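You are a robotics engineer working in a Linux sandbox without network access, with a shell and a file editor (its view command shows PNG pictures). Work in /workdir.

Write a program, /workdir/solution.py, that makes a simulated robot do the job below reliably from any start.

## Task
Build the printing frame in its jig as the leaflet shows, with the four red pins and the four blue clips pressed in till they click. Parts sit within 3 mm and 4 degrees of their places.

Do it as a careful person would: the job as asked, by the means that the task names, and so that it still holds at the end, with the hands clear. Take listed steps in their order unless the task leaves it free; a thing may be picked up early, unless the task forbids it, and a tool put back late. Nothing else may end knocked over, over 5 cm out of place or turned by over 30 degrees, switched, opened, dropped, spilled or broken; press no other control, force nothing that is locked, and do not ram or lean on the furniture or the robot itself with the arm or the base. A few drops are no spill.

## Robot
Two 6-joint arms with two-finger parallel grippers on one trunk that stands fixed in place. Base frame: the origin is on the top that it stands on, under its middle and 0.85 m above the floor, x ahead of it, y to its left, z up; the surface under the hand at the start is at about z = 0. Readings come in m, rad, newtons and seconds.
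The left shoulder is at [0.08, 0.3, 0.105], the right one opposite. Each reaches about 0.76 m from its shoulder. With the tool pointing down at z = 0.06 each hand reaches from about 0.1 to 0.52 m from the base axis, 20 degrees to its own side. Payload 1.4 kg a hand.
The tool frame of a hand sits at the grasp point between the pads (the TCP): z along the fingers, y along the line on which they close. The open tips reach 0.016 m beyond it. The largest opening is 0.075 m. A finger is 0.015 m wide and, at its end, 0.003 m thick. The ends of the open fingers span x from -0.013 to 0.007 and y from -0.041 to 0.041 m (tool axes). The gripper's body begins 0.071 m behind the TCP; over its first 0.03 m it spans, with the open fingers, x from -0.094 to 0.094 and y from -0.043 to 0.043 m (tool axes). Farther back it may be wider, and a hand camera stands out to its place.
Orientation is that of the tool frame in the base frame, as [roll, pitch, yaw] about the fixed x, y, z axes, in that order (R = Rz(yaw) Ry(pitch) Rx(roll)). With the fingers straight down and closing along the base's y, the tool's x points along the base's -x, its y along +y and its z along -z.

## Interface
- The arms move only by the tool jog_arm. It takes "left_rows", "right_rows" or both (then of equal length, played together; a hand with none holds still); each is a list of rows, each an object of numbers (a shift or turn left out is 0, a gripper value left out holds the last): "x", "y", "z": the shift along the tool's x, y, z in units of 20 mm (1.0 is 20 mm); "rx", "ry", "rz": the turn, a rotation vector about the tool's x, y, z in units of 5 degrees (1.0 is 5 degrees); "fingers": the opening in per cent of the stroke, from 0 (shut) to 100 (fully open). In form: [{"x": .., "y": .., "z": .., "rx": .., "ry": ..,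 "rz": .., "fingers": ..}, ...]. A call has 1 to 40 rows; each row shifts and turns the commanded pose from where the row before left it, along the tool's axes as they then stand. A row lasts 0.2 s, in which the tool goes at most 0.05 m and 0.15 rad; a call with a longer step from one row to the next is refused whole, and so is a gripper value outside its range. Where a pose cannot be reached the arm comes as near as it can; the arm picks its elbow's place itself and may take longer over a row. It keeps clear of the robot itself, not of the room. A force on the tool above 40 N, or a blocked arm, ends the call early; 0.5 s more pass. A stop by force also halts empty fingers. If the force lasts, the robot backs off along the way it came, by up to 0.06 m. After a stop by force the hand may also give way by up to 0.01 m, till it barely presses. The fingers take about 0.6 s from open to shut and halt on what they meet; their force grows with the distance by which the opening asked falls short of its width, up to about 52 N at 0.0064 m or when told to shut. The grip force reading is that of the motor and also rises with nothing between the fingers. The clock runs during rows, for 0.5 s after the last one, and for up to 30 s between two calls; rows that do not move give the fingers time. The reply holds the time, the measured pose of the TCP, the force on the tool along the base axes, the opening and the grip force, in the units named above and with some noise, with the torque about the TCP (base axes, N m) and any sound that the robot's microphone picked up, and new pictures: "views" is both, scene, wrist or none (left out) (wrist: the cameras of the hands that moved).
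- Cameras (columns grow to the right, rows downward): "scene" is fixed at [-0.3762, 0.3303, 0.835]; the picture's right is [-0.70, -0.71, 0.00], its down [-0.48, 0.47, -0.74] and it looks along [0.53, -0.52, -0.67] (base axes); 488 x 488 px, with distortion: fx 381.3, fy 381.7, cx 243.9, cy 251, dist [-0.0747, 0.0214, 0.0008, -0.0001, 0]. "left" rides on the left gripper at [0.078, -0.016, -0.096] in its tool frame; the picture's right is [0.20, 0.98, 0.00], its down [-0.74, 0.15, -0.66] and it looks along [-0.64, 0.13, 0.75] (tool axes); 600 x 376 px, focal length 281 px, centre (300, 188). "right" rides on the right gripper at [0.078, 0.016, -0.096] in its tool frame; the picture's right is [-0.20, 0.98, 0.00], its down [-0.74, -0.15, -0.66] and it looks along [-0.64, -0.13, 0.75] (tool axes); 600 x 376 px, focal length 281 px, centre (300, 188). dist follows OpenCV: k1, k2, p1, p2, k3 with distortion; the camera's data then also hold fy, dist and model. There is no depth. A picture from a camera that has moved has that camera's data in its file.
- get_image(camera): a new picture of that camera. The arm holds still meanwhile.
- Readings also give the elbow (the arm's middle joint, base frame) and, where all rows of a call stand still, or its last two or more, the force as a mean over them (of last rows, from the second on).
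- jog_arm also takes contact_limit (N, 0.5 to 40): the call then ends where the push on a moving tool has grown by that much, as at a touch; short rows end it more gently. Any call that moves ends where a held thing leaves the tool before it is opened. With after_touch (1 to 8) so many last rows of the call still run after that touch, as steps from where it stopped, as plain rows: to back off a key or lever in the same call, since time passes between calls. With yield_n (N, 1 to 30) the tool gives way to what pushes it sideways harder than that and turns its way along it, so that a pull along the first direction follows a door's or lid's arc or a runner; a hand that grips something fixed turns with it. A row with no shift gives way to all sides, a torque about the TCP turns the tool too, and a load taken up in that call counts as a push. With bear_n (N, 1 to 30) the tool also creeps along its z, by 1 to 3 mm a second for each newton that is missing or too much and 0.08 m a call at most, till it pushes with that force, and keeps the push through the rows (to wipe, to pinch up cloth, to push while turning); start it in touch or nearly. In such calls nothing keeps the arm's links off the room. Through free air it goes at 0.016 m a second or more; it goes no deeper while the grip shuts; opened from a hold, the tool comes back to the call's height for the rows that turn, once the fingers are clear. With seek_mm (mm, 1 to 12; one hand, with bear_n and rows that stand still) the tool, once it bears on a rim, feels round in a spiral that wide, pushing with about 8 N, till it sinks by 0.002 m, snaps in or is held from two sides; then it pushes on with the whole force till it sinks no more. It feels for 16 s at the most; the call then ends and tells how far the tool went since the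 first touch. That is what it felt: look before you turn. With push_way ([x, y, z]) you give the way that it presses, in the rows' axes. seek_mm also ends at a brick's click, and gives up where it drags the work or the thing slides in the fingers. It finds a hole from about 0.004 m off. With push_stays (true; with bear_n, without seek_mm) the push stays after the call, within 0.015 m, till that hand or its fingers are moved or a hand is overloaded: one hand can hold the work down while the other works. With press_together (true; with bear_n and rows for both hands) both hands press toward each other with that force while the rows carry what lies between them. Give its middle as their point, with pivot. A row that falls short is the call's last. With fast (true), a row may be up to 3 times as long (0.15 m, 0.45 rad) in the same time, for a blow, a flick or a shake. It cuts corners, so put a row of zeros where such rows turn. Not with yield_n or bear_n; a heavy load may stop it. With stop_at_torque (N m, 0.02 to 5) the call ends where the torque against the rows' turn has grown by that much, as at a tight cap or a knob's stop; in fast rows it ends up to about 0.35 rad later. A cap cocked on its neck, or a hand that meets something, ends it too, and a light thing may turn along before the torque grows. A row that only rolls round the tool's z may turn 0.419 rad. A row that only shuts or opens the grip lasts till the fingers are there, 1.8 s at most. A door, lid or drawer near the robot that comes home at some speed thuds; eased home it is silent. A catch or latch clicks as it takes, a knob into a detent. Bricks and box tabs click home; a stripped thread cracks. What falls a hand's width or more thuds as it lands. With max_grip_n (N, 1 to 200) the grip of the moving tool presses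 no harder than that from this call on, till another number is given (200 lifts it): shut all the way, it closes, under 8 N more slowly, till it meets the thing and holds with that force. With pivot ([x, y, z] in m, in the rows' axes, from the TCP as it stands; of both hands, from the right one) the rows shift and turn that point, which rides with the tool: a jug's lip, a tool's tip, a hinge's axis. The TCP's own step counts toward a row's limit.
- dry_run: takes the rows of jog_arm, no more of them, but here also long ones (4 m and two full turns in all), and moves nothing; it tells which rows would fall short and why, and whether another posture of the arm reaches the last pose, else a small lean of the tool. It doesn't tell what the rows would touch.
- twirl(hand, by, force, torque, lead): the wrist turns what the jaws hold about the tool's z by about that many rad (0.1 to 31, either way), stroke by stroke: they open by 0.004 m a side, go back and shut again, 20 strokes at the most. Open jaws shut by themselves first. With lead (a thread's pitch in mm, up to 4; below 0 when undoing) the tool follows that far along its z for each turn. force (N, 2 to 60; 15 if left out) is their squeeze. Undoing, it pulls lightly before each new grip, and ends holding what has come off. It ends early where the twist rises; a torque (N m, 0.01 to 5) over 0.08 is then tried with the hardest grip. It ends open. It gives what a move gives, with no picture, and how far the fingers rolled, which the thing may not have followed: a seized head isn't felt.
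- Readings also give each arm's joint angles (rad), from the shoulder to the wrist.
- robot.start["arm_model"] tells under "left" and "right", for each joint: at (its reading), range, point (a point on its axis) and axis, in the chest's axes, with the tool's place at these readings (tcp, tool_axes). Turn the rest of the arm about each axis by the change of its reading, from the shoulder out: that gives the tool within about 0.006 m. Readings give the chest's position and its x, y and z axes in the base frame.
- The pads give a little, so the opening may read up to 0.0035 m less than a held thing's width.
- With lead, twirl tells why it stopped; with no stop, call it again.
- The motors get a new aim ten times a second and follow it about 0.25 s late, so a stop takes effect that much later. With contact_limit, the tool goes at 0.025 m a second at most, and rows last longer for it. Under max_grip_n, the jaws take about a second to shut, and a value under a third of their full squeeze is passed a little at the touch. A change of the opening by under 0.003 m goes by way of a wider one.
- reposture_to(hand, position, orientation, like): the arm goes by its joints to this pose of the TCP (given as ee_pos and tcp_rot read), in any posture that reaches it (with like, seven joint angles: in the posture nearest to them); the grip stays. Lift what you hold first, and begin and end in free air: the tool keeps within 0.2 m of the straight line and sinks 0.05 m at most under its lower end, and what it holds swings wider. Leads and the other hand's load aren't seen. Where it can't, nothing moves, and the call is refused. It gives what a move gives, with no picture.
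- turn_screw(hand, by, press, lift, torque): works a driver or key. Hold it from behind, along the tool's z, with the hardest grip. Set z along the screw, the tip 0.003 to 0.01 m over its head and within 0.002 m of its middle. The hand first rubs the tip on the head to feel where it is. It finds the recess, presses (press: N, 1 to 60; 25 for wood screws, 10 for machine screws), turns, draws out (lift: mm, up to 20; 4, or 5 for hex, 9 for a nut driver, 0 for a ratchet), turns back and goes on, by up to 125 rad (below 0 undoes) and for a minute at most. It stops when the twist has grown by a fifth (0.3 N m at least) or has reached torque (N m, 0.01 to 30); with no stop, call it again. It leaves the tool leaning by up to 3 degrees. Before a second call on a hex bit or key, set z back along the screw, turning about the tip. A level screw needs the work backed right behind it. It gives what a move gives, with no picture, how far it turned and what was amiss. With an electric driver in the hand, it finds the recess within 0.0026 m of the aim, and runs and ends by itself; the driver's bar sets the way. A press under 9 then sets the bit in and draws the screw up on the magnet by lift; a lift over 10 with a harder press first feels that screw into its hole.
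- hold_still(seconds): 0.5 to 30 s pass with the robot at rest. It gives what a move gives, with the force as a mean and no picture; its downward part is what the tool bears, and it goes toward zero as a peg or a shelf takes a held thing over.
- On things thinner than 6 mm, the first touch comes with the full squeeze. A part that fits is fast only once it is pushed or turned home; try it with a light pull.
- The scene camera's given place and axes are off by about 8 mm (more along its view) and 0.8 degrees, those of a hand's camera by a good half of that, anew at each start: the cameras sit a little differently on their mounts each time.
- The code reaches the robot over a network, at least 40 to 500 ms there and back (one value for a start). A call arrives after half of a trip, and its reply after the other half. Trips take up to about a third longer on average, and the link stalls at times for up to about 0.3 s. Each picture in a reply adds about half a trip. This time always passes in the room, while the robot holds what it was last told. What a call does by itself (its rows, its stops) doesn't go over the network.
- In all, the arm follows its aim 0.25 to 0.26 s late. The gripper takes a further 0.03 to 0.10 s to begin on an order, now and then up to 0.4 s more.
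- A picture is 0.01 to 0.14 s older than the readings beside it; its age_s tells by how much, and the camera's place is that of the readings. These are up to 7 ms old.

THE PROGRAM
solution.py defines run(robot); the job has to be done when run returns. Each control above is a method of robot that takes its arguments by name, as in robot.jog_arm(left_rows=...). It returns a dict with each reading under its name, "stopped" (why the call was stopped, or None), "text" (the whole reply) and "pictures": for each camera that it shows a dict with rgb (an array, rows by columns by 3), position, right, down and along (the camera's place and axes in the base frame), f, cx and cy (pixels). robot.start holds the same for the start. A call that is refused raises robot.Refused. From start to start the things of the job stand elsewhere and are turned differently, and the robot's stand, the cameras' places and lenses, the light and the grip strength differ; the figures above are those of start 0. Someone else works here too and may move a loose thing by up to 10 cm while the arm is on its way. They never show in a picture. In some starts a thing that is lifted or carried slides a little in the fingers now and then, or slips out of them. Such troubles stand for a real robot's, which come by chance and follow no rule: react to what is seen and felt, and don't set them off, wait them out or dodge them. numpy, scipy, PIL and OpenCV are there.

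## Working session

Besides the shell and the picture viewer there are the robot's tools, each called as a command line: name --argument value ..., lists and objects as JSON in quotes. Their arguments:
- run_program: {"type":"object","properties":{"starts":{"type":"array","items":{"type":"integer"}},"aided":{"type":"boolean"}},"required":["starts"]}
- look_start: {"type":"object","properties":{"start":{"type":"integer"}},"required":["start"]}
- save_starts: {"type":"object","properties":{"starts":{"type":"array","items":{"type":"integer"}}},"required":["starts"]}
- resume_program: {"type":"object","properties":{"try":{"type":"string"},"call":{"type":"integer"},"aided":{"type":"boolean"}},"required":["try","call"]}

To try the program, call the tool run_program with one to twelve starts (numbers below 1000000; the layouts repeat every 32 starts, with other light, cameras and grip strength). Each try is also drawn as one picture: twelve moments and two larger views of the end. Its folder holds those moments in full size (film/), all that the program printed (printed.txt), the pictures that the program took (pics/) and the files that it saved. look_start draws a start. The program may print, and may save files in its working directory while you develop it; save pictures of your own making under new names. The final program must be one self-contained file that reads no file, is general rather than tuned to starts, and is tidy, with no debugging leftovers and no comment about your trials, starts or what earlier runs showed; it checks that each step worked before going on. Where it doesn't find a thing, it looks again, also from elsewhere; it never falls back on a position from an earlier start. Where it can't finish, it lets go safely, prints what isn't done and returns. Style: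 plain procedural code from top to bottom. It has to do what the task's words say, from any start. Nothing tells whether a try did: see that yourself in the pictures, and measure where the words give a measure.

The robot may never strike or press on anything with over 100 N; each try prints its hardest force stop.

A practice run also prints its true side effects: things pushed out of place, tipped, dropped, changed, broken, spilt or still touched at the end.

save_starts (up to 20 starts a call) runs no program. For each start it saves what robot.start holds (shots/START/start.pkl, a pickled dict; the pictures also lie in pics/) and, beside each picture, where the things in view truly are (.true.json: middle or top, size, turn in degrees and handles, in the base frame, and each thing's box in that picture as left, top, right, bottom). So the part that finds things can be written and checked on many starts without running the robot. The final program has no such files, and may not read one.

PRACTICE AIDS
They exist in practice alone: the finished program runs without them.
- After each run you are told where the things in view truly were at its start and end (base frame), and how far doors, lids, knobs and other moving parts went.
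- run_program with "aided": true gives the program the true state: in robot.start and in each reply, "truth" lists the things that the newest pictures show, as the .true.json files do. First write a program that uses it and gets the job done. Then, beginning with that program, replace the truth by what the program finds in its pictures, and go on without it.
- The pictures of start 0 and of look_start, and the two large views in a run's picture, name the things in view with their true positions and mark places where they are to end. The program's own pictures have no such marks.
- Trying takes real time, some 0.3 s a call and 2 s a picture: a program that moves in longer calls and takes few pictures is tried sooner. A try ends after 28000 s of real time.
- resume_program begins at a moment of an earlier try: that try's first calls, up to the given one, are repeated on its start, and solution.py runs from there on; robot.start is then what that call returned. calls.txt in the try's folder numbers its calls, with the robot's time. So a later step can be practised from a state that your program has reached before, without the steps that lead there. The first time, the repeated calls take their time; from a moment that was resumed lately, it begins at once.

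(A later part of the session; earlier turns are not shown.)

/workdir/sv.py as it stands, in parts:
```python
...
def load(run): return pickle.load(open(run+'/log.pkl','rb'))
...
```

```bash
cd /workdir && cat src/50_plans.py src/60_handling.py src/80_run.py
```

```text
# ---------------------------------------------------------------- choosing grasps and goals

HOVER, LET_GO_GAP, DETOUR = 45 * MM, 8 * MM, 6.0


def pinch(point, spin, tilt, depth):
    """The tool's pose in a part's frame when the pads close on a point with the tips that far beyond it."""
    pad_middle = np.array([2.35 - depth / 3, 0, TIP / MM - depth]) * MM
    return flat_pose(*np.multiply(point, MM), spin * DEG) @ pose(turn=(0, np.pi + tilt * DEG, 0)) @ pose(-pad_middle)


def grasp_table(pinches, depths):
    """All grasps that follow from (point, spin, tilt, width, cost), less deep or less open at a further cost."""
    rows = [(pinch(point, spin, tilt, depth), width * MM, min((width + extra) * MM, STROKE),
             cost + 0.8 * (depth < max(depths)) + 0.6 * (extra < 16))
            for point, spin, tilt, width, cost in pinches for depth in depths for extra in (16, 8)]
    return SimpleNamespace(**dict(zip(("poses", "widths", "openings", "costs"), map(np.array, zip(*rows)))))


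TILTS = (0, 10, -10, 20, -20, 28, -28, 35, -35)
GRASPS = {
    "long bar": grasp_table([((x, 0, 12), spin, tilt, 30, abs(x) / 25)
                             for x in (0, 22, -22, 45, -45) for spin in (0, 180) for tilt in TILTS], (6, 2)),
    "short bar": grasp_table([((x * side, 0, 12), spin, tilt, 30, abs(x - 44) / 15) for x in (44, 20, 0, -25)
                              for spin, side in ((0, -1), (180, 1)) for tilt in TILTS], (6, 2)),
    "mesh": grasp_table([((x, 0, 10), spin, tilt, 14, 0) for x in (98, -98) for spin in (90, -90) for tilt in TILTS], (4, 2)),
    "clip": grasp_table([((0, 0, 5), spin, tilt, 60 if spin % 180 else 22, 1.5 * bool(spin % 180))
                         for spin in (0, 90, 180, 270) for tilt in TILTS], (3, 1)),
    "pin": grasp_table([((0, 0, 27.5), spin, tilt, 18, 0) for spin in range(0, 360, 30) for tilt in TILTS]
                       + [((0, 0, 27.5), spin, side * tilt, 18, 0)
                          for spin in (90, 270) for side in (1, -1) for tilt in range(40, 155, 5)], (4.5, 2.5))}
SAME_TURNED = {"long bar": 1, "short bar": 1, "mesh": 2, "clip": 2, "pin": 18}
LET_GO_HEIGHT = {"pin": 7 * MM, "clip": 3 * MM}


def backed_off(tools, distance):
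    """Tool poses moved as nearly straight up as the plane of the pads allows."""
    result, way = tools.copy(), (0, 0, 1) - tools[..., :3, 1] * tools[..., 2:3, 1]
    result[..., :3, 3] += distance * way / (length(way)[..., None] + 1e-9)
    return result


def room_round(job, part):
    """Maps of what the hand must not touch when it handles this part, and of what it had better keep off."""
    solid = np.maximum(relief([job.jig] + [other for other in job.parts if other is not part]), job.arms[0].walls)
    ground = np.maximum(solid, job.ground)
    return SimpleNamespace(hard=widened(solid, 1), soft=widened(ground, 3) + 1.5 * MM, ground=ground)


def pose_costs(arm, tools, gaps, room, leeway=0.0):
    """How awkward each tool pose is: endless where the arm cannot get there or the hand would hit something."""
    shape, gaps = tools.shape[:-2], np.broadcast_to(gaps, tools.shape[:-2]).ravel()
    tools = tools.reshape(-1, 4, 4)
    angles = angles_for(arm, tools)
    margin = np.minimum(joint_room(arm, angles), joint_room(arm, angles_for(arm, backed_off(tools, HOVER))) + 0.03)
    tilt = np.arccos(np.clip(-tools[:, 2, 2], -1, 1))
    costs, possible = np.full(len(tools), np.inf), np.flatnonzero((margin > 0.05) & (tilt < 62 * DEG))
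    for some in np.array_split(possible, len(possible) // 1000 + 1):
        skin = hand_skin(gaps[some])
        free = clash(room.hard, tools[some], skin) < leeway
        some, skin = some[free], skin[free]
        costs[some] = (0.3 * np.clip(clash(room.soft, tools[some], skin) / MM, 0, 10) + 0.06 / margin[some]
                       + 3 * tilt[some] ** 2 + 0.1 * angles[some, 5] ** 2)
    return costs.reshape(shape)


def plan_costs(arm, kind, starts, goals, room):
    """For each start pose and each grasp: the cost of picking the part up so and taking it to the best goal."""
    grasps = GRASPS[kind]
    costs = pose_costs(arm, starts[:, None] @ grasps.poses, grasps.openings, room) + grasps.costs
    usable = np.isfinite(costs).any(0)
    ends = np.array([goal.pose for goal in goals])[:, None] @ grasps.poses[usable]
    placing = pose_costs(arm, ends, grasps.widths[usable] + LET_GO_GAP, room)
    costs[:, usable] += np.min([row * (1.5 if goal.seat else 0.5) + goal.cost for row, goal in zip(placing, goals)], 0)
    return costs


def seat_goals(seat, cost=0.0):
    """The poses in which a part may be let go in a seat."""
    turns = np.arange(SAME_TURNED[seat.kind]) * 2 * np.pi / SAME_TURNED[seat.kind]
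    offsets = [seat.offset @ flat_pose(0, 0, LET_GO_HEIGHT.get(seat.kind, 0), turn) for turn in turns]
    return [SimpleNamespace(pose=seat.base.pose @ offset, seat=seat, offset=offset, cost=cost) for offset in offsets]


def resting_places(part, room, count=14):
    """Poses in which the part could lie free on a board or on the jig's plate, well spread."""
    low, high = -widened(-room.ground, 30)[::15, ::15], widened(room.ground, 30)[::15, ::15]
    flat = (high - low < MM) & (low > BOARD / 2) & (high < (PLATE + 1) * MM)
    places = np.c_[MAP_X[::15, ::15][flat], MAP_Y[::15, ::15][flat], high[flat]]
    lying = pose(turn=(np.pi / 2 * (part.kind == "pin"), 0, 0)) @ pose(-part.shape.middle)
    lying = raised(lying, -lowest(lying, part.shape.corners))
    frames = np.array([[flat_pose(*place, turn * DEG) @ lying for turn in range(0, 360, 15)] for place in places])
    if not len(frames):
        return frames
    free = clash(widened(room.ground, 5), frames, part.shape.skin) < 0.5 * MM
    chosen, worth = [], free.sum(1) / 24.0
    for _ in range(count):
        chosen.append(worth.argmax())
        worth = np.minimum(worth, 8 * length(places - places[chosen[-1]]))
    chosen = np.unique(chosen)
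    return frames[chosen][free[chosen]]


def station_goals(job, part, seats, room):
    """Places to put a part down on the way, from which another grasp or the other arm gets it into the first seat."""
    goals = [SimpleNamespace(pose=frame, seat=None, cost=DETOUR) for frame in resting_places(part, room)]
    rests = [goal.pose for goal in goals]
    if part.kind == "pin":
        if part.pose[2, 2] < -0.5:
            for goal in goals:
                goal.pose = raised(goal.pose @ pose(turn=(18 * DEG, 0, 0)), 9 * MM)
        for seat in seats[1:]:
            goals += seat_goals(seat, DETOUR)
            rests += [tidied("pin", goals[-1].pose)] * SAME_TURNED["pin"]
    if goals:
        onward = np.min([plan_costs(arm, part.kind, np.array(rests), seat_goals(seats[0]), room).min(1) for arm in job.arms], 0)
        for goal, cost in zip(goals, onward):
            goal.cost += min(cost, 30)
    return goals


def best_grasp(arms, part, goals, room):
    """The cost, arm and number of the best grasp for taking a part to one of the goals."""
    costs = np.array([plan_costs(arm, part.kind, part.pose[None], goals, room)[0] for arm in arms])
    which, grasp = np.unravel_index(costs.argmin(), costs.shape)
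    return costs.min(), arms[which], grasp


def choose_part(job, parts, seats):
    """The loose part that suits the first seat best, given that the others are needed for the other seats."""
    rooms = [room_round(job, part) for part in parts]
    costs = np.array([[best_grasp(job.arms, part, seat_goals(seat), room)[0] for part, room in zip(parts, rooms)]
                      for seat in seats[:len(parts)]])
    costs = np.minimum(costs, 25) + [8 * part.failures for part in parts] * (np.arange(len(costs)) == 0)[:, None]
    return parts[linear_sum_assignment(costs)[1][0]]


def plan(job, part, seats, arms):
    """The arm, grasp and goals for taking a part into the first seat, by way of a station if that is better."""
    room, goals = room_round(job, part), seat_goals(seats[0])
    cost, arm, grasp = best_grasp(arms, part, goals, room)
    if cost > DETOUR + 3:
        goals += station_goals(job, part, seats, room)
        cost, arm, grasp = best_grasp(arms, part, goals, room)
    if not np.isfinite(cost):
        raise Stuck(f"no way to grasp the {part.kind} was found")
    return SimpleNamespace(arm=arm, grasp=grasp, goals=goals, room=room, cost=cost)


def best_goal(job, arm, seats, course):
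    """The best goal for the part as it really sits in the fingers."""
    def costs(goals):
        tools = np.array([goal.pose for goal in goals]) @ inverse(arm.grip)
        placing = pose_costs(arm, tools, arm.gap + LET_GO_GAP, course.room, 2.5 * MM)
        placing += 0.02 * length(np.nan_to_num(angles_for(arm, tools) - angles_of(arm)))
        return [cost * (1.5 if goal.seat else 0.5) + goal.cost for cost, goal in zip(placing, goals)]
    goals = course.goals
    if min(costs(goals)) > course.cost + DETOUR:
        goals = seat_goals(seats[0]) + station_goals(job, arm.load, seats, course.room)
    return goals[np.argmin(costs(goals))] if np.isfinite(min(costs(goals))) else None


# ---------------------------------------------------------------- the seats

def new_seat(kind, base, offset):
    """A place for a part: a pose in the frame of the jig or of the bar that takes it."""
    return SimpleNamespace(kind=kind, base=base, offset=offset)


def seat_pose(seat):
    return seat.base.pose @ seat.offset


def seats_for(job, kind):
    """The seats for a kind of part as the frame now stands, in the order in which they are filled."""
    in_jig = inverse(job.jig.pose)
    long_bars, short_bars = (stock(job, bars) for bars in ("long bar", "short bar"))
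    if kind == "long bar":
        seats = [new_seat(kind, job.jig, flat_pose(0, 0, PLATE * MM, turn) @ pose((0, -85.2 * MM, 0))) for turn in (0, np.pi)]
    elif kind == "short bar":
        holes = np.vstack([placed(in_jig @ bar.pose, [(x * MM, 0, 0) for x in (-115, 115)]) for bar in long_bars])
        seats = []
        for side in (1, -1):
            first, last = sorted(holes[holes[:, 0] * side > 0], key=lambda hole: hole[1] * side)
            frame = flat_pose(*(first + last)[:2] / 2, PLATE * MM, np.arctan2(*(last - first)[1::-1]))
            seats.append(new_seat(kind, job.jig, frame @ pose((0, -0.3 * MM, 0))))
    elif kind == "pin":
        seats = [new_seat(kind, bar, pose((x * MM, 0, 2 * MM))) for bar in short_bars for x in (-85, 85)]
    elif kind == "mesh":
        x, y = (np.mean([(in_jig @ bar.pose)[k, 3] for bar in bars]) for k, bars in enumerate((short_bars, long_bars)))
        yaw = np.mean([np.arctan(np.tan(yaw_of(in_jig @ bar.pose))) for bar in long_bars])
        seats = [new_seat(kind, job.jig, flat_pose(x, y, (PLATE + REBATE_FLOOR) * MM, yaw))]
    else:
        seats = [new_seat(kind, bar, pose(np.array([x, PEGS[0][1], BAR_HEIGHT]) * MM)) for bar in long_bars for x in (-50, 50)]
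    return sorted(seats, key=lambda seat: seat_pose(seat)[1, 3] - 0.3 * seat_pose(seat)[0, 3])
# ---------------------------------------------------------------- measuring at close range

def others_than(job, part):
    return [other for other in [job.jig, *job.parts] if other is not part]


def refit(job, view, part, guess, doubt, reaches=(7, 16, 35)):
    """Fits a part near where it is thought to be, casting wider if need be."""
    fits = []
    for reach in reaches:
        fits.append(best_fit(part.kind, [view], [guess], doubt * max(1, reach / 10), reach, others_than(job, part), 0.7))
        if fits[-1].quality > 0.8:
            break
    return max(fits, key=lambda seen: seen.quality)


def anchor(job, view):
    """Corrects a view's poses by where it shows the jig, and returns what takes them back to the arm's."""
    seen = refit(job, view, job.jig, job.jig.pose, np.array([1.5, 1.5, 1.5, 5, 5, 5]) * 1e-3, (6, 12))
    drift = seen.pose @ inverse(job.jig.pose) if is_good(seen) else np.eye(4)
    view.tool, view.camera = inverse(drift) @ view.tool, inverse(drift) @ view.camera
    return drift


def measure_grip(job, arm, view):
    """Notes how the load sits in the fingers. It can hardly move across them, but may slide or swing between them."""
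    doubt = carried_over(arm.grip) * (2.5 * MM, 1 * MM, 2.5 * MM, 0.04, 0.08, 0.04)
    seen = refit(job, view, arm.load, view.tool @ arm.grip, doubt)
    if not is_good(seen):
        raise Stuck(f"the {arm.load.kind} is not seen in the fingers")
    arm.load.pose, arm.grip = seen.pose, inverse(view.tool) @ seen.pose


def lose(job, part):
    """Gives up a part's pose, so that it will be searched for."""
    job.parts[:] = [other for other in job.parts if other is not part]
    job.last_loss = middle(part)[:2]


# ---------------------------------------------------------------- picking up

def pick(job, part, seats):
    """Looks at a part from just above, grasps it, lifts it and measures it in the fingers."""
    grasps, course = GRASPS[part.kind], plan(job, part, seats, job.arms)
    arm = course.arm
    make_way(job, arm)
    for _ in range(3):
        hover = backed_off(part.pose @ grasps.poses[course.grasp], HOVER)
        travel(arm, hover, opening=grasps.openings[course.grasp], picture=True)
        seen = refit(job, look(arm), part, part.pose, np.r_[3 * MM, 3 * MM, 2 * MM, 0.6 * KINDS[part.kind].doubt[3:]])
        if not is_good(seen):
            lose(job, part)
            raise Stuck(f"the {part.kind} is no longer where it was")
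        part.pose = tidied(part.kind, seen.pose)
        course = plan(job, part, seats, [arm])
        tool = part.pose @ grasps.poses[course.grasp]
        if miss(arm, backed_off(tool, HOVER)) < 12 * MM:
            break
    else:
        travel(arm, backed_off(tool, HOVER))
    path = line(arm, tool_of(arm), backed_off(tool, 25 * MM)) + line(arm, backed_off(tool, 25 * MM), tool, 6 * MM)
    must(arm, drive(arm, path, opening=grasps.openings[course.grasp]))
    settle(arm, tool, 1 * MM, 3)
    send(arm, [], opening=0)
    if arm.gap < 4 * MM:
        raise Stuck(f"the fingers missed the {part.kind}")
    arm.load, arm.grip, part.seat = part, inverse(tool_of(arm)) @ part.pose, None
    arm.grip[1, 3] = inverse(grasps.poses[course.grasp])[1, 3]
    must(arm, drive(arm, line(arm, tool_of(arm), backed_off(tool, 35 * MM), 6 * MM), picture=True))
    measure_grip(job, arm, look(arm))
    return course


# ---------------------------------------------------------------- putting down

def tool_for(job, arm, goal):
    """Measures the load and the seat in one picture, and returns the tool pose that brings them together."""
    view = look(arm)
    measure_grip(job, arm, view)
    drift = anchor(job, view)
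    arm.load.pose, base = view.tool @ arm.grip, goal.seat.base
    if base is not job.jig:
        seen = refit(job, view, base, base.pose, np.array([0.7, 0.7, 0.4, 4, 3, 4]) * 1e-3, (4,))
        if is_good(seen):
            return drift @ seen.pose @ goal.offset @ inverse(arm.grip)
    return drift @ base.pose @ goal.offset @ inverse(arm.grip)


def line_up(job, arm, goal, height):
    """Brings the load to this height right over its goal, looking again after each move."""
    tool = tool_for(job, arm, goal)
    for _ in range(4):
        settle(arm, raised(tool, height), 0.5 * MM)
        tool = tool_for(job, arm, goal)
        if miss(arm, raised(tool, height)) < 0.8 * MM:
            break
    return tool


def let_go(arm):
    """Opens the fingers a little and lifts them clear, with a picture."""
    if arm.load:
        arm.load.pose = tool_of(arm) @ arm.grip
    arm.load = None
    send(arm, [], opening=arm.gap + LET_GO_GAP + 3 * MM)
    must(arm, drive(arm, line(arm, tool_of(arm), backed_off(tool_of(arm), HOVER), 8 * MM), picture=True))


def put(job, arm, goal):
    """Takes the load to its goal and lets go of it there."""
    kind = arm.load.kind
    entry = KINDS[kind].entry - LET_GO_HEIGHT.get(kind, 0) if goal.seat else 0
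    travel(arm, raised(goal.pose, entry + 20 * MM) @ inverse(arm.grip), picture=True)
    if not goal.seat:
        measure_grip(job, arm, look(arm))
        drive(arm, line(arm, tool_of(arm), raised(goal.pose, -1 * MM) @ inverse(arm.grip), 4 * MM), free=False)
        return let_go(arm)
    for _ in range(3):
        tool = line_up(job, arm, goal, entry + 4 * MM)
        must(arm, drive(arm, line(arm, tool_of(arm), raised(tool, -1.5 * MM), 2.5 * MM), free=False, rest=2))
        if tool_of(arm)[2, 3] - tool[2, 3] < 2 * MM:
            break
        must(arm, drive(arm, line(arm, tool_of(arm), raised(tool, entry + 10 * MM), 5 * MM), picture=True))
    let_go(arm)


def off_seat(job, view, part, seat):
    """Measures a part, and returns the step from its seat to it, or None if it is not seen."""
    anchor(job, view)
    seen = refit(job, view, part, part.pose, np.array([2, 2, 3, 40, 30, 20]) * 1e-3)
    if not is_good(seen):
        return None
    part.pose = seen.pose
    turns = [seat_pose(seat) @ flat_pose(0, 0, 0, 2 * np.pi * k / SAME_TURNED[part.kind]) for k in range(SAME_TURNED[part.kind])]
    return min((between(frame, part.pose) for frame in turns), key=lambda step: abs(step[5]))
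# ---------------------------------------------------------------- the job

def new_job(robot):
    job = SimpleNamespace(arms=[new_arm(robot, name) for name in ("right", "left")], jig=None, parts=[],
                          ground=None, last_loss=np.array([0.3, -0.3]))
    for arm in job.arms:
        arm.walls = walls_round((0.25, -0.3))
    return job
```

```bash
cd /workdir && cat devrun.py x2.py x3.py sv.py ev.py t7.py build.py; ls runs
```

```text
"""dev helpers appended to the built program"""
import pickle,time,sys,os,copy
np.set_printoptions(precision=4,suppress=True,linewidth=200)
DEV=SimpleNamespace(n=0,t=0,log=[],f=None,last=None,view=None)
def tr(*a):
    if DEV.f is None: DEV.f=open('trace.txt','w')
    print('%d %.0fs'%(DEV.n,DEV.t),*a,file=DEV.f,flush=True)
def mm(v,d=1): return ' '.join('%.*f'%(d,x*1000) for x in np.ravel(v))
def st(v): return mm(v[:3])+' | '+' '.join('%.1f'%(x/DEG) for x in v[3:])
class Rec:
    def __init__(s,robot): s.r=robot; s.start=robot.start; s.Refused=robot.Refused
    def __getattr__(s,n):
        if n=='r' or n.startswith('__'): raise AttributeError(n)
        def f(**k):
            r=getattr(s.r,n)(**k); DEV.n+=1; DEV.t=r.get('t',DEV.t); DEV.last=r
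            DEV.log.append(('call',DEV.n,n,k,{a:b for a,b in r.items() if a!='pictures'}))
            if r.get('stopped'): tr('STOPPED',r['stopped'])
            for a in r:
                if 'sound' in a or 'hear' in a: tr('SOUND',a,r[a])
            return r
        return f
def save_log(): pickle.dump(DEV.log,open('log.pkl','wb'))
def slim(job):
    j=copy.copy(job); j.arms=[copy.copy(a) for a in job.arms]
    for a in j.arms: a.robot=None; a.picture=None; a.reply=None; a.walls=None
    j.ground=np.packbits(job.ground>0) if job.ground is not None else None
    return j
class P(pickle.Pickler):
    def persistent_id(s,o):
        if isinstance(o,SimpleNamespace) and hasattr(o,'rims'): return [k for k,v in SHAPES.items() if v is o][0]
class U(pickle.Unpickler):
    def persistent_load(s,k): return SHAPES[k]
def checkpoint(job,tag,extra=None):
    P(open('ck_%d.pkl'%DEV.n,'wb')).dump((slim(job),extra)); tr('CHECKPOINT',tag)
def unpack(path):
    job,extra=U(open(path,'rb')).load()
    job.ground=np.float32(np.unpackbits(job.ground)[:MAP_X.size].reshape(MAP_X.shape)*BOARD)
    for a in job.arms: a.walls=walls_round(job.jig.pose[:2,3])
    return job,extra
def restore(robot,path):
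    job,extra=unpack(path); DEV.n=int(path.split('_')[-1][:-4])
    for a in job.arms: a.robot=robot; take_readings(a,robot.start); a.picture=None
    return job,extra
def wrap(name,after):
    f=globals()[name]
    def g(*a,**k):
        r=f(*a,**k); after(r,*a,**k); return r
    globals()[name]=g
def _look(v,arm):
    v.n=DEV.n; v.name=arm.name; v.gap=arm.gap
    DEV.log.append(('view',DEV.n,arm.name,dict(tool=v.tool,camera=v.camera,gap=arm.gap,readings=v.readings,way=v.way,focal=v.focal,centre=v.centre)))
def _refit(s,job,view,part,guess,*a):
    tr('  fit',part.kind,'pic',view.n,'q%.2f/%d'%(s.quality,s.hits),st(between(guess,s.pose)))
    DEV.log.append(('fit',view.n,view.name,dict(kind=part.kind,guess=guess,pose=s.pose,tool=view.tool,camera=view.camera,doubt=a[0],q=s.quality,others=[(o.kind,o.pose) for o in others_than(job,part)])))
def _drive(r,arm,path,*a,**k):
    if len(path): tr('  drive',arm.name[0],len(path),'err',st(between(tool_at(arm,path[-1]),tool_of(arm))),'dq',mm(angles_of(arm)-path[-1],0),'bias',mm(arm.bias,0),'way',''.join('-0+'[int(w)+1] for w in arm.way))
def _plan(c,job,part,seats,arms):
    G=GRASPS[part.kind]; tr('plan',part.kind,mm(middle(part),0),'tilt %.0f'%(tilt_of(part.pose)/DEG),c.arm.name,'cost %.1f'%c.cost,'g',c.grasp,'tooltilt %.0f'%(180-tilt_of(part.pose@G.poses[c.grasp])/DEG),'open',mm(G.openings[c.grasp],0),len(c.goals))
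wrap('look',_look); wrap('refit',_refit); wrap('drive',_drive); wrap('plan',_plan)
wrap('measure_grip',lambda r,job,arm,view: tr('  grip gap',mm(arm.gap),'mid',mm(placed(arm.grip,arm.load.shape.middle))))
wrap('tool_for',lambda t,job,arm,goal: tr('  togo',mm(t[:3,3]-tool_of(arm)[:3,3]),'|',mm(between(tool_of(arm),t)[3:]/DEG/1000,2)))
wrap('off_seat',lambda s,job,view,part,seat: tr('off_seat',part.kind,None if s is None else st(s)))
wrap('survey',lambda r,job: [tr('found',p.kind,mm(middle(p),0),'yaw %.0f tilt %.0f'%(yaw_of(p.pose)/DEG,tilt_of(p.pose)/DEG)) for p in [job.jig]+job.parts])
wrap('sight_jig',lambda s,view,guess: tr('  jig',view.n,s and 'q%.2f/%d '%(s.quality,s.hits)+st(between(guess,s.pose))))
wrap('calibrate',lambda r,job,arm,d: tr('errors',*[mm(arm.errors[s],0)+' /' for s in(AT_FOOT,ZERO,MOUNT)]))
def truth(reply,name): return [t for t in reply.get('truth',[]) if name in t['name']]
def run(robot):
    robot=Rec(robot)
    try:
        job=new_job(robot); survey(job); checkpoint(job,'survey')
        for kind in('long bar','short bar','pin'):
            seats=seats_for(job,kind)
            while seats:
                search(job,kind)
                part=choose_part(job,[p for p in stock(job,kind) if not p.seat],seats)
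                try: c=pick(job,part,seats)
                except Stuck as e:
                    tr('STUCK',e)
                    if 'no longer' in str(e): continue
                    raise
                g=best_goal(job,c.arm,seats,c); put(job,c.arm,g)
                if g.seat:
                    off_seat(job,look(c.arm),part,g.seat); part.seat=seats.pop(0)
                checkpoint(job,kind,seats)
                if kind=='pin': return
    except Stuck as e: print('STUCK',e)
    finally: save_log()
def run(robot):
    robot=Rec(robot)
    try:
        job=new_job(robot); survey(job); checkpoint(job,'survey')
        for part in sorted(job.parts,key=lambda p:-middle(p)[1]):
            if part.kind=='pin rack': continue
            G=GRASPS[part.kind]; room=room_round(job,part)
            cs=np.array([pose_costs(a,part.pose@G.poses,G.openings,room)+G.costs for a in job.arms])
            if not np.isfinite(cs.min()): tr('NO GRASP',part.kind); continue
            w,g=np.unravel_index(cs.argmin(),cs.shape); arm=job.arms[w]; make_way(job,arm)
            hover=backed_off(part.pose@G.poses[g],HOVER)
            travel(arm,hover,opening=G.openings[g]); settle(arm,hover,.5*MM,3)
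            refit(job,look(arm),part,part.pose,np.r_[3*MM,3*MM,2*MM,.6*KINDS[part.kind].doubt[3:]])
    except Stuck as e: print('STUCK',e)
    finally: save_log()
# python3 sv.py run pic[,pic..] [scale] : overlays of the fits made in these pictures
from dbg import *
def load(run): return pickle.load(open(run+'/log.pkl','rb'))
def view_of(run,L,n,f=None):
    e=[e for e in L if e[0]=='view' and e[1]==n][0]; d=e[3]
    fs=sorted(glob.glob(run+'/pics/*.png'),key=lambda f:int(f.split('/')[-1].split('_')[0])); ns=[x[1] for x in L if x[0]=='call' and x[3].get('views')=='wrist']
    p=fs[ns.index(n)-len(ns)]
    v=SimpleNamespace(rgb=cv2.imread(p)[...,::-1].copy(),keyed={},hand_doubt=1.5*MM,n=n,**d)
    v.hand=[walls_of(q) for q in finger_parts(v.gap)+[box_corners(HAND_BODY[0])]]
    grey=np.median(v.rgb[cv2.erode(1-unblocked(v),np.ones((41,41)))>.9]+3.0,axis=0); v.rgb=np.float32(v.rgb*np.clip(grey.mean()/grey,.85,1.15))
    if f: v.tool,v.camera=f['tool'],f['camera']
    return v
def oth(f): return [new_part(k,p) for k,p in f['others']]
def overlay(run,L,n,s=2,which='pose'):
    v=view_of(run,L,n); im=cv2.resize(u8(v),None,fx=s,fy=s,interpolation=cv2.INTER_CUBIC)
    for e in L:
        if e[0]=='fit' and e[1]==n:
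            f=e[3]; v.tool,v.camera=f['tool'],f['camera']; p,nn,k,_=visible_edges(v,SHAPES[f['kind']],f[which],oth(f))
            if not len(p): continue
            px,_=project(v,placed(f[which],p)); m,t,_=find_edges(v,px,nn,k,2)
            for a,mm,tt in zip(px,m,t):
                c=(0,255,0) if tt>.5 and abs(mm)<.9 else (255,0,255) if tt>.5 else (255,255,0)
                cv2.circle(im,tuple(((a+.5)*s*16-8).astype(int)),18,c,-1,cv2.LINE_AA,4)
    cv2.putText(im,run[5:]+' '+str(n),(5,20),0,.6,(255,255,255)); return im
if __name__=='__main__':
    ims=[]; s=1.5; which='pose'; a=sys.argv[1:]
    if a[0][0]=='-': s=float(a[0][1:]); a=a[1:]
    if a[0]=='guess': which='guess'; a=a[1:]
    for run,ns in zip(a[::2],a[1::2]):
        run=glob.glob('runs/*'+run)[0]; L=load(run); ims+=[overlay(run,L,int(n),s,which) for n in ns.split(',')]
    sheet(ims,W=int(min(len(ims),max(1,1800//int(600*s)))*600*s))
from sv import *
import json,time
from t7 import NAMES
src=open('devrun.py').read(); exec(src[src.index('class U('):src.index('def restore')]); exec(src[src.index('def mm('):src.index('class Rec')])
def true_parts(n):
    T=json.load(open(f'shots/{n%32}/pics/000_scene.true.json'))['things']
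    return [(NAMES[t['name']],np.array(t['centre']),t['yaw'],t['tilt']) for t in T if t['name'] in NAMES]
def survey_views(run,job,L,upto):
    V=[]
    for e in L:
        if e[0]=='view' and e[1]<=upto:
            v=view_of(run,L,e[1]); V.append(aim_view(job.arms[e[2]=='left'],v))
    return V
def first_ck(run): return sorted(glob.glob(run+'/ck_*.pkl'),key=lambda f:int(f.split('_')[-1][:-4]))[0]
def compare(run,parts):
    T=true_parts(int(run.split('start')[1])); D=[]
    for k,c,y,t in T:
        c2=[p for p in parts if p.kind==k]
        D.append(min([(length(middle(p)-c),i,p) for i,p in enumerate(c2)] or [(9,0,None)]))
    off=np.median([middle(p)-c for (d,_,p),(k,c,y,t) in zip(D,T) if d<.03],0); o=[]; used=[]
    for (d,_,p),(k,c,y,t) in zip(D,T):
        if d>.03: o.append('MISS %s %s t%d'%(k,c[:2],t)); continue
        used.append(id(p)); e=middle(p)-c-off; dy=((yaw_of(p.pose)/DEG-y+180)%360-180) if 'bar' in k else 0; dt=tilt_of(p.pose)/DEG-t
        if length(e)>.005 or abs(dy)>3 or abs(dt)>5: o.append('OFF %s %s e %s yaw %.0f tilt %.0f/%d'%(k,c[:2],mm(e,0),dy,dt+t,t))
    o+=['EXTRA %s %s'%(p.kind,middle(p)) for p in parts if id(p) not in used and p.kind!='pin rack']
    if not [p for p in parts if p.kind=='pin rack']: o.append('NO RACK')
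    print(run[5:],'off',mm(off,0),*o,sep='\n   ')
if __name__=='__main__':
    for run in sys.argv[2:]:
        ck=first_ck(run); job,_=unpack(ck)
        if sys.argv[1]=='redo':
            L=load(run); V=survey_views(run,job,L,int(ck.split('_')[-1][:-4])); job.parts=[]; t=time.process_time()
            for kind in KINDS: job.parts+=find_parts(job,V,kind,[4*MM])[:lacking(job,kind)]
            print(len(V),'views %.0fs'%(time.process_time()-t))
        compare(run,job.parts)
# offline planner check on the true layouts
from dbg import *
import json,time
NAMES={'long frame bar':'long bar','short frame bar':'short bar','yellow mesh panel':'mesh','red corner pin':'pin','blue mesh clip':'clip'}
def fake(i):
    s=pickle.load(open(f'shots/{i}/start.pkl','rb')); rb=SimpleNamespace(start=s)
    T=json.load(open(f'shots/{i}/pics/000_scene.true.json'))['things']
    job=SimpleNamespace(arms=[new_arm(rb,n) for n in('right','left')],parts=[])
    my=[t for t in T if 'mesh panel board' in t['name']] or [t for t in T if 'yellow' in t['name']]
    jy=min((-.05,-.15,-.25),key=lambda y:abs(my[0]['centre'][1]-.295-y)); jx=.312
    if i in(15,17,19,29): jx=.262; jy=-.2 if i!=17 else -.3
    if i==20: jy=-.3; jx=.312
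    job.jig=new_part('jig',flat_pose(jx,jy,0,90*DEG))
    for a in job.arms: a.walls=walls_round((jx,jy))
    job.ground=np.float32(((abs(MAP_X-jx-.039)<.17)&(abs(MAP_Y-jy+.31)<.135)|(abs(MAP_X-jx-.075)<.135)&(abs(MAP_Y-jy-.295)<.12))*BOARD)
    job.parts.append(new_part('pin rack',flat_pose(jx-.025,jy+.295,.008,90*DEG)))
    for t in T:
        if t['name'] not in NAMES: continue
        k=NAMES[t['name']]; sh=SHAPES[k]; best=None
        for az in (np.arange(72)*5*DEG if t['tilt']>1 else [0]):
            F=pose(turn=t['tilt']*DEG*np.array([np.cos(az),np.sin(az),0]))@flat_pose(0,0,0,t['yaw']*DEG); F[:3,3]=t['centre']-placed(F,sh.middle)
            c=clash(job.ground,F,sh.skin)+3*abs(lowest(F,sh.corners)-max(0,t['foot_top_z'][0]))+(1e-3*np.cos(az-i) if k=='pin' else 0)
            if best is None or c<best[0]: best=c,F
        job.parts.append(new_part(k,tidied(k,best[1])))
    return job
if __name__=='__main__':
  for i in map(int,sys.argv[1:]):
    job=fake(i); out=[]; t0=time.time()
    for kind in('long bar','short bar','pin','mesh','clip'):
        seats=seats_for(job,kind); out.append('|')
        while seats:
            loose=[p for p in stock(job,kind) if not p.seat]
            if not loose: break
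            part=choose_part(job,loose,seats)
            for k in range(4):
                try: c=plan(job,part,seats,job.arms)
                except Stuck: out.append('XX%s%s/%d'%(kind,middle(part)[:2].round(2),tilt_of(part.pose)/DEG)); break
                G=GRASPS[kind]; arm=c.arm; arm.grip=inverse(G.poses[c.grasp]); arm.load=part; arm.gap=G.widths[c.grasp]
                g=best_goal(job,arm,seats,c); tl=180-tilt_of(part.pose@G.poses[c.grasp])/DEG
                out.append('%s%.0f'%(arm.name[0],c.cost)+('t%d'%round(tl) if tl>3 else '')+('e' if arm.gap>.05 else '')+('' if g.seat is seats[0] else 'H' if g.seat else 'S'))
                part.pose=tidied(kind,g.pose)
                if g.seat is seats[0]: break
                if kind=='pin' and not g.seat and part.pose[2,2]<-.1: part.pose=raised(part.pose,-.009)@pose(turn=(-18*DEG,0,0))
            part.seat=seats.pop(0); part.pose=seat_pose(part.seat)
    print(i,'%.0fs'%(time.time()-t0),*out,flush=True)
import glob,sys
s='\n\n'.join(open(f).read().rstrip()+'\n' for f in sorted(glob.glob('/workdir/src/[0-8]*.py')))
for f in sys.argv[1:]: s+='\n\n'+open(f).read()
open('/workdir/solution.py','w').write(s); compile(s,'solution.py','exec')
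002_start1
004_start0
005_start0
006_start0
006_start1
006_start2
007_start0
008_start0
009_start0
010_start17
010_start19
010_start3
010_start6
011_start0
011_start12
011_start2
012_start0
012_start12
013_start35
013_start37
013_start38
013_start40
013_start45
013_start49
013_start52
013_start54
013_start58
013_start61
```

```bash
cd /workdir && ls runs/013_start38 runs/013_start37 runs/013_start40; cat runs/013_start38/trace.txt | cut -c1-200 | tail -40; cat dbg.py
```

```text
runs/013_start37:
pics
printed.txt
solution.py
trace.txt

runs/013_start38:
calls.txt
film
film.png
log.pkl
pics
printed.txt
solution.py
trace.txt

runs/013_start40:
pics
printed.txt
solution.py
trace.txt
1 6s   drive l 22 err 4.1 -0.2 0.6 | -0.2 1.0 0.3 dq -6 0 5 12 7 -0 bias 0 -0 -0 -0 -7 -0 way +-+-++
2 12s   drive r 29 err -2.1 1.0 1.3 | -0.1 -0.2 0.0 dq -5 1 5 -6 -3 -4 bias 0 -0 -0 0 0 0 way +-++++
2 12s   jig 2 q1.00/132 1.4 -1.2 10.9 | 0.1 0.0 -1.2
4 19s   drive r 37 err -19.1 53.1 1.2 | -34.7 -47.5 148.9 dq -633 -28 -330 37 609 2034 bias 25 25 25 -25 -25 -25 way +-+---
4 19s   jig 4 q0.99/145 2.5 10.9 9.9 | 1.4 -0.0 0.2
6 25s   drive r 21 err -162.9 -17.1 59.1 | 35.1 3.1 161.8 dq 870 382 -141 -42 -693 3762 bias -25 -25 25 14 25 -25 way --+-+-
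6 25s   jig 6 q0.97/149 -1.3 -4.8 3.7 | -0.3 0.8 -0.1
8 28s   drive r 15 err -10.0 42.4 -13.5 | -7.8 -9.0 60.4 dq 150 -166 126 -81 -130 1153 bias -25 25 -25 25 25 -25 way -+-++-
8 28s   jig 8 q0.95/120 -0.4 -0.9 0.4 | -0.1 -0.2 -0.4
9 30s   drive r 19 err -6.4 89.0 11.8 | -0.5 -30.1 79.7 dq 558 -235 241 -143 -517 1955 bias -25 25 -25 25 25 -25 way -+-++-
9 30s   jig 9 q0.96/141 0.6 -0.2 0.3 | -0.1 -0.1 0.1
10 31s   drive r 22 err -49.5 70.4 33.9 | -4.3 -26.3 99.9 dq 345 -214 355 -319 -357 2063 bias -25 25 -25 25 25 -25 way -+-++-
10 31s   jig 10 q0.96/142 0.1 0.0 0.1 | -0.0 0.0 0.0
11 32s   drive r 3 err 6.3 17.6 23.1 | -2.7 -1.7 7.7 dq 3 38 66 -135 -48 125 bias -25 -11 -25 25 25 -25 way ---++-
11 32s   jig 11 q0.97/143 -1.1 0.0 -0.3 | 0.1 0.0 -0.3
12 33s   drive r 15 err -45.9 21.9 15.3 | -16.5 -5.8 90.6 dq -80 -319 327 -343 -38 1381 bias 25 25 -25 25 25 -25 way ++-++-
12 33s   jig 12 q0.96/141 -1.9 -0.6 0.1 | -0.0 -0.2 -0.6
13 35s   drive r 14 err -37.0 42.5 21.6 | -9.0 -8.3 72.3 dq 35 -127 213 -246 -122 1239 bias -10 25 -25 25 25 -25 way -+-++-
13 35s   jig 13 q0.98/141 -0.4 -0.2 0.0 | -0.1 -0.1 -0.2
13 35s errors 0 -0 -2 -3 -15 0 / 0 1 5 -24 2 25 / -3 -0 7 -0 -3 -1 /
15 40s   drive r 42 err -464.5 145.0 -141.2 | -16.2 -68.9 121.5 dq 1338 -619 1015 -704 231 3431 bias -25 25 -25 25 -25 -25 way -+-+--
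17 43s   drive r 42 err -446.5 215.4 -245.6 | 3.6 -41.1 94.3 dq 1390 -209 199 85 300 2984 bias -25 25 -25 -25 -25 -25 way -+-+--
19 47s   drive r 13 err -53.3 -5.4 -4.2 | 6.3 -5.8 7.4 dq -107 131 -89 37 -163 4 bias 25 -25 25 -25 25 -25 way +-+-+-
20 54s   drive r 28 err 43.4 -7.6 -23.0 | -0.4 8.7 4.7 dq -17 60 -162 99 -154 68 bias 25 -25 25 -25 25 -25 way -+----
22 56s   drive r 37 err -216.2 4.5 -242.7 | -120.6 5.9 118.6 dq -45 -40 -30 419 -1546 -3394 bias 25 18 25 -25 25 25 way +++-++
24 58s   drive r 28 err -1.2 68.7 -44.1 | -99.0 -17.5 116.5 dq 797 265 -326 278 -1524 -2648 bias -25 -25 25 -25 25 25 way --+-++
import glob,pickle,sys,cv2,numpy as np
np.set_printoptions(precision=4,suppress=True,linewidth=170)
for _f in sorted(glob.glob('/workdir/src/[0-8]*.py')): exec(compile(open(_f).read(),_f,'exec'))
def u8(v): return np.ascontiguousarray(np.clip(v.rgb[...,::-1],0,255).astype(np.uint8))
def draw(view,items,others=(),s=3,crop=True,pad=25):
    im=cv2.resize(u8(view),None,fx=s,fy=s,interpolation=cv2.INTER_CUBIC); A=[]
    for shape,T in items:
        p,n,k,_=visible_edges(view,shape,T,others)
        if not len(p): continue
        px,_=project(view,placed(T,p)); m,t,_=find_edges(view,px,n,k,2); A.append(px)
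        for a,mm,tt in zip(px,m,t):
            c=(0,255,0) if tt>.5 and abs(mm)<.9 else (255,0,255) if tt>.5 else (255,255,0)
            cv2.circle(im,tuple(((a+.5)*s*16-8).astype(int)),20,c,-1,cv2.LINE_AA,4)
    if crop and A:
        A=np.vstack(A); lo=np.maximum(A.min(0)-pad,0).astype(int)*s; hi=(A.max(0)+pad).astype(int)*s; im=im[lo[1]:hi[1],lo[0]:hi[0]]
    return im
def sheet(ims,out='/workdir/v/a.png',W=1800):
    rows=[[]];w=0
    for i in ims:
        i=i[:,:W]
        if w+i.shape[1]>W: rows.append([]);w=0
        rows[-1].append(i);w+=i.shape[1]
    R=[]
    for r in rows:
        H=max(i.shape[0] for i in r); a=np.hstack([cv2.copyMakeBorder(i,0,H-i.shape[0],0,0,0) for i in r]); R.append(cv2.copyMakeBorder(a,0,2,0,W-a.shape[1],0))
    cv2.imwrite(out,np.vstack(R))
class Replay:
    class Refused(Exception): pass
    def __init__(s,run): s.log=pickle.load(open(run+'/log.pkl','rb')); s.start=s.log[0][2]; s.i=0
    def jog_arm(s,**k):
        s.i+=1; return s.log[s.i][2]
def views_of(run):
    """all pictures of a logged run as views, with fresh arms; way from the commanded joint path"""
    rb=Replay(run); arms={n:new_arm(rb,n) for n in('left','right')}; V=[]; lag=[]
    cmd={n:links(a,a.readings)[-1] for n,a in arms.items()}; qa={n:a.readings.copy() for n,a in arms.items()}
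    for i,(nm,k,r) in enumerate(rb.log[1:],1):
        for n,a in arms.items():
            if n+'_rows' not in k: continue
            for w in k[n+'_rows']:
                cmd[n]=cmd[n]@pose([w.get(c,0)*.02 for c in 'xyz'],[w.get(c,0)*5*DEG for c in('rx','ry','rz')]); q=plain_joints(a,cmd[n])
                a.way=np.where(abs(q-qa[n])>1e-4,np.sign(q-qa[n]),a.way); qa[n]=q
            take_readings(a,r); lag.append((n,a.way.copy(),qa[n]-a.readings,a.readings.copy(),i))
            if n in (r.get('pictures') or {}):
                v=look(a); v.arm=a; v.i=i; v.reply=r; v.name=n; V.append(v)
    return arms,V,lag
```

View /workdir/start0/pics/000_scene.png

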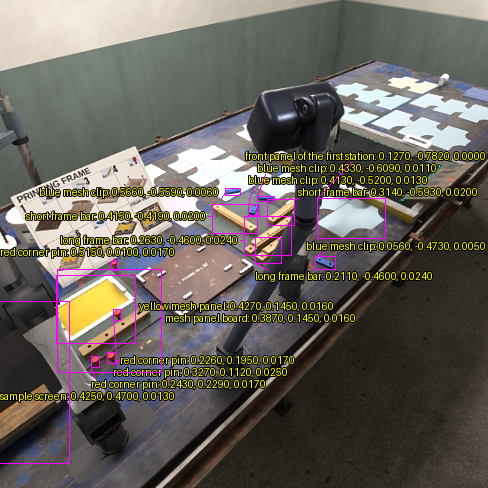

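```bash
cd /workdir && export OMP_NUM_THREADS=1 && python3 - <<'E'
import pickle
L=pickle.load(open('runs/013_start38/log.pkl','rb'))
C=[e for e in L if e[0]=='call']
for e in C[1:5]:
    print(e[1],len(e[3].get('right_rows',[])),list(e[4].keys()) if e[1]==2 else ''); print(e[4]['text'][:900]); print()
E
cat runs/013_start38/calls.txt | head -8 | cut -c1-200
```

```text
2 30 ['stopped', 'text', 't', 'left_ee_pos', 'left_tcp_rot', 'left_force', 'left_torque', 'left_finger_gap', 'left_finger_force', 'left_joint angles', 'left_elbow', 'right_ee_pos', 'right_tcp_rot', 'right_force', 'right_torque', 'right_finger_gap', 'right_finger_force', 'right_joint angles', 'right_elbow', "right joints allow a turn about the tool's z of", 'chest position', 'chest axes', 'truth']
t: 12.3
left_ee_pos: [0.1749, 0.4813, 0.2517]
left_tcp_rot: [3.131, 0.59, -2.145]
left_force: [1.6, 0.2, 1.7]
left_torque: [-0.11, 0.0, -0.01]
left_finger_gap: 0.0749
left_finger_force: 0.1
left_joint angles: [-0.997, -0.457, 0.0, 1.709, 1.3, 1.581, -0.002]
left_elbow: [0.0079, 0.219, 0.3421]
right_ee_pos: [0.2915, -0.203, 0.2073]
right_tcp_rot: [3.06, -0.407, 1.44]
right_force: [2.1, -1.8, 2.0]
right_torque: [-0.05, -0.06, 0.02]
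right_finger_gap: 0.0
right_finger_force: 39.6
right_joint angles: [-0.03, -0.274, 0.0, 1.861, 1.424, 1.176, 1.714]
right_elbow: [0.0091, -0.298, 0.3591]
right joints allow a turn about the tool's z of: [0.175, -4.014]
chest position: [-0.0001, -0.0001, 0.1051]
chest axes: [[1.0, 0.0, 0.0], [0.0, 1.0, 0.0], [0.0, 0.0, 1.0]]

3 40 
t: 18.7
left_ee_pos: [0.1743, 0.4814, 0.2516]
left_tcp_rot: [3.13, 0.59, -2.145]
left_force: [0.6, -0.8, 2.5]
left_torque: [-0.09, -0.02, -0.06]
left_finger_gap: 0.0749
left_finger_force: 0.0
left_joint angles: [-0.998, -0.457, 0.0, 1.709, 1.3, 1.581, -0.002]
left_elbow: [0.0079, 0.219, 0.3421]
right_ee_pos: [0.2624, -0.2059, 0.1528]
right_tcp_rot: [-3.059, -0.091, -2.885]
right_force: [-2.2, -1.2, -2.3]
right_torque: [0.01, -0.03, -0.05]
right_finger_gap: 0.0
right_finger_force: 40.4
right_joint angles: [0.445, 0.075, 0.0, 1.662, 1.511, 1.634, 0.19]
right_elbow: [0.0959, -0.2827, 0.3679]
right hand out of reach, approached as far as the arm can: row 26 (row 26: joint 4 at its end (1 is at the shoulder); short by 0.002 m and 0.052 rad)
right joints allow a turn about the tool's z of: [0.873, -1.396]
chest position: [-0.0001, -0.0001, 0.1051]
chest axes: [[1.0, 0.0, 0.0], [0.0, 1.0, 0.0],

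4 20 
t: 19.4
left_ee_pos: [0.1743, 0.4815, 0.2515]
left_tcp_rot: [3.13, 0.59, -2.145]
left_force: [1.7, 0.4, 2.0]
left_torque: [-0.07, 0.0, 0.0]
left_finger_gap: 0.0749
left_finger_force: 0.1
left_joint angles: [-0.998, -0.457, 0.0, 1.71, 1.3, 1.581, -0.002]
left_elbow: [0.0079, 0.219, 0.3421]
right_ee_pos: [0.2625, -0.207, 0.1528]
right_tcp_rot: [-3.046, -0.091, -2.839]
right_force: [-2.7, -1.3, -1.8]
right_torque: [0.09, -0.01, -0.02]
right_finger_gap: 0.0
right_finger_force: 40.3
right_joint angles: [0.459, 0.075, 0.0, 1.662, 1.51, 1.651, 0.157]
right_elbow: [0.0961, -0.2819, 0.368]
right hand out of reach, approached as far as the arm can: row 1 (row 1: joint 4 at its end (1 is at the shoulder); short by 0.004 m and 0.052 rad)
right joints allow a turn about the tool's z of: [0.873, -1.396]
chest position: [-0.0001, -0.0001, 0.1051]
chest axes: [[1.0, 0.0, 0.0], [0.0, 1.0, 0.0], [0.0, 0.0

5 40 
t: 23.6
left_ee_pos: [0.1741, 0.4815, 0.2514]
left_tcp_rot: [3.129, 0.59, -2.143]
left_force: [0.6, 0.3, 1.7]
left_torque: [-0.07, -0.01, 0.02]
left_finger_gap: 0.0749
left_finger_force: 0.0
left_joint angles: [-1.0, -0.457, 0.0, 1.71, 1.299, 1.581, -0.002]
left_elbow: [0.0079, 0.219, 0.3421]
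right_ee_pos: [0.266, -0.1551, 0.1177]
right_tcp_rot: [2.784, 0.307, 1.77]
right_force: [0.7, 1.6, 2.4]
right_torque: [0.01, 0.07, 0.05]
right_finger_gap: 0.0
right_finger_force: 39.8
right_joint angles: [0.754, -0.316, 0.0, 2.14, 1.152, 2.011, 2.033]
right_elbow: [0.0151, -0.3419, 0.3561]
right hand out of reach, approached as far as the arm can: row 16 (row 16: joint 6 at its end (1 is at the shoulder); short by 0.002 m and 0.122 rad)
right joints allow a turn about the tool's z of: [0.0, -4.363]
chest position: [-0.0001, -0.0001, 0.1051]
chest axes: [[1.0, 0.0, 0.0], [0.0, 1.0, 0.0], [0.0, 0.0, 1

1 5.5 s jog_arm
2 12.3 s jog_arm
3 18.7 s jog_arm
4 19.4 s jog_arm
5 23.6 s jog_arm
6 25.0 s jog_arm
7 26.4 s jog_arm
8 28.0 s jog_arm
```

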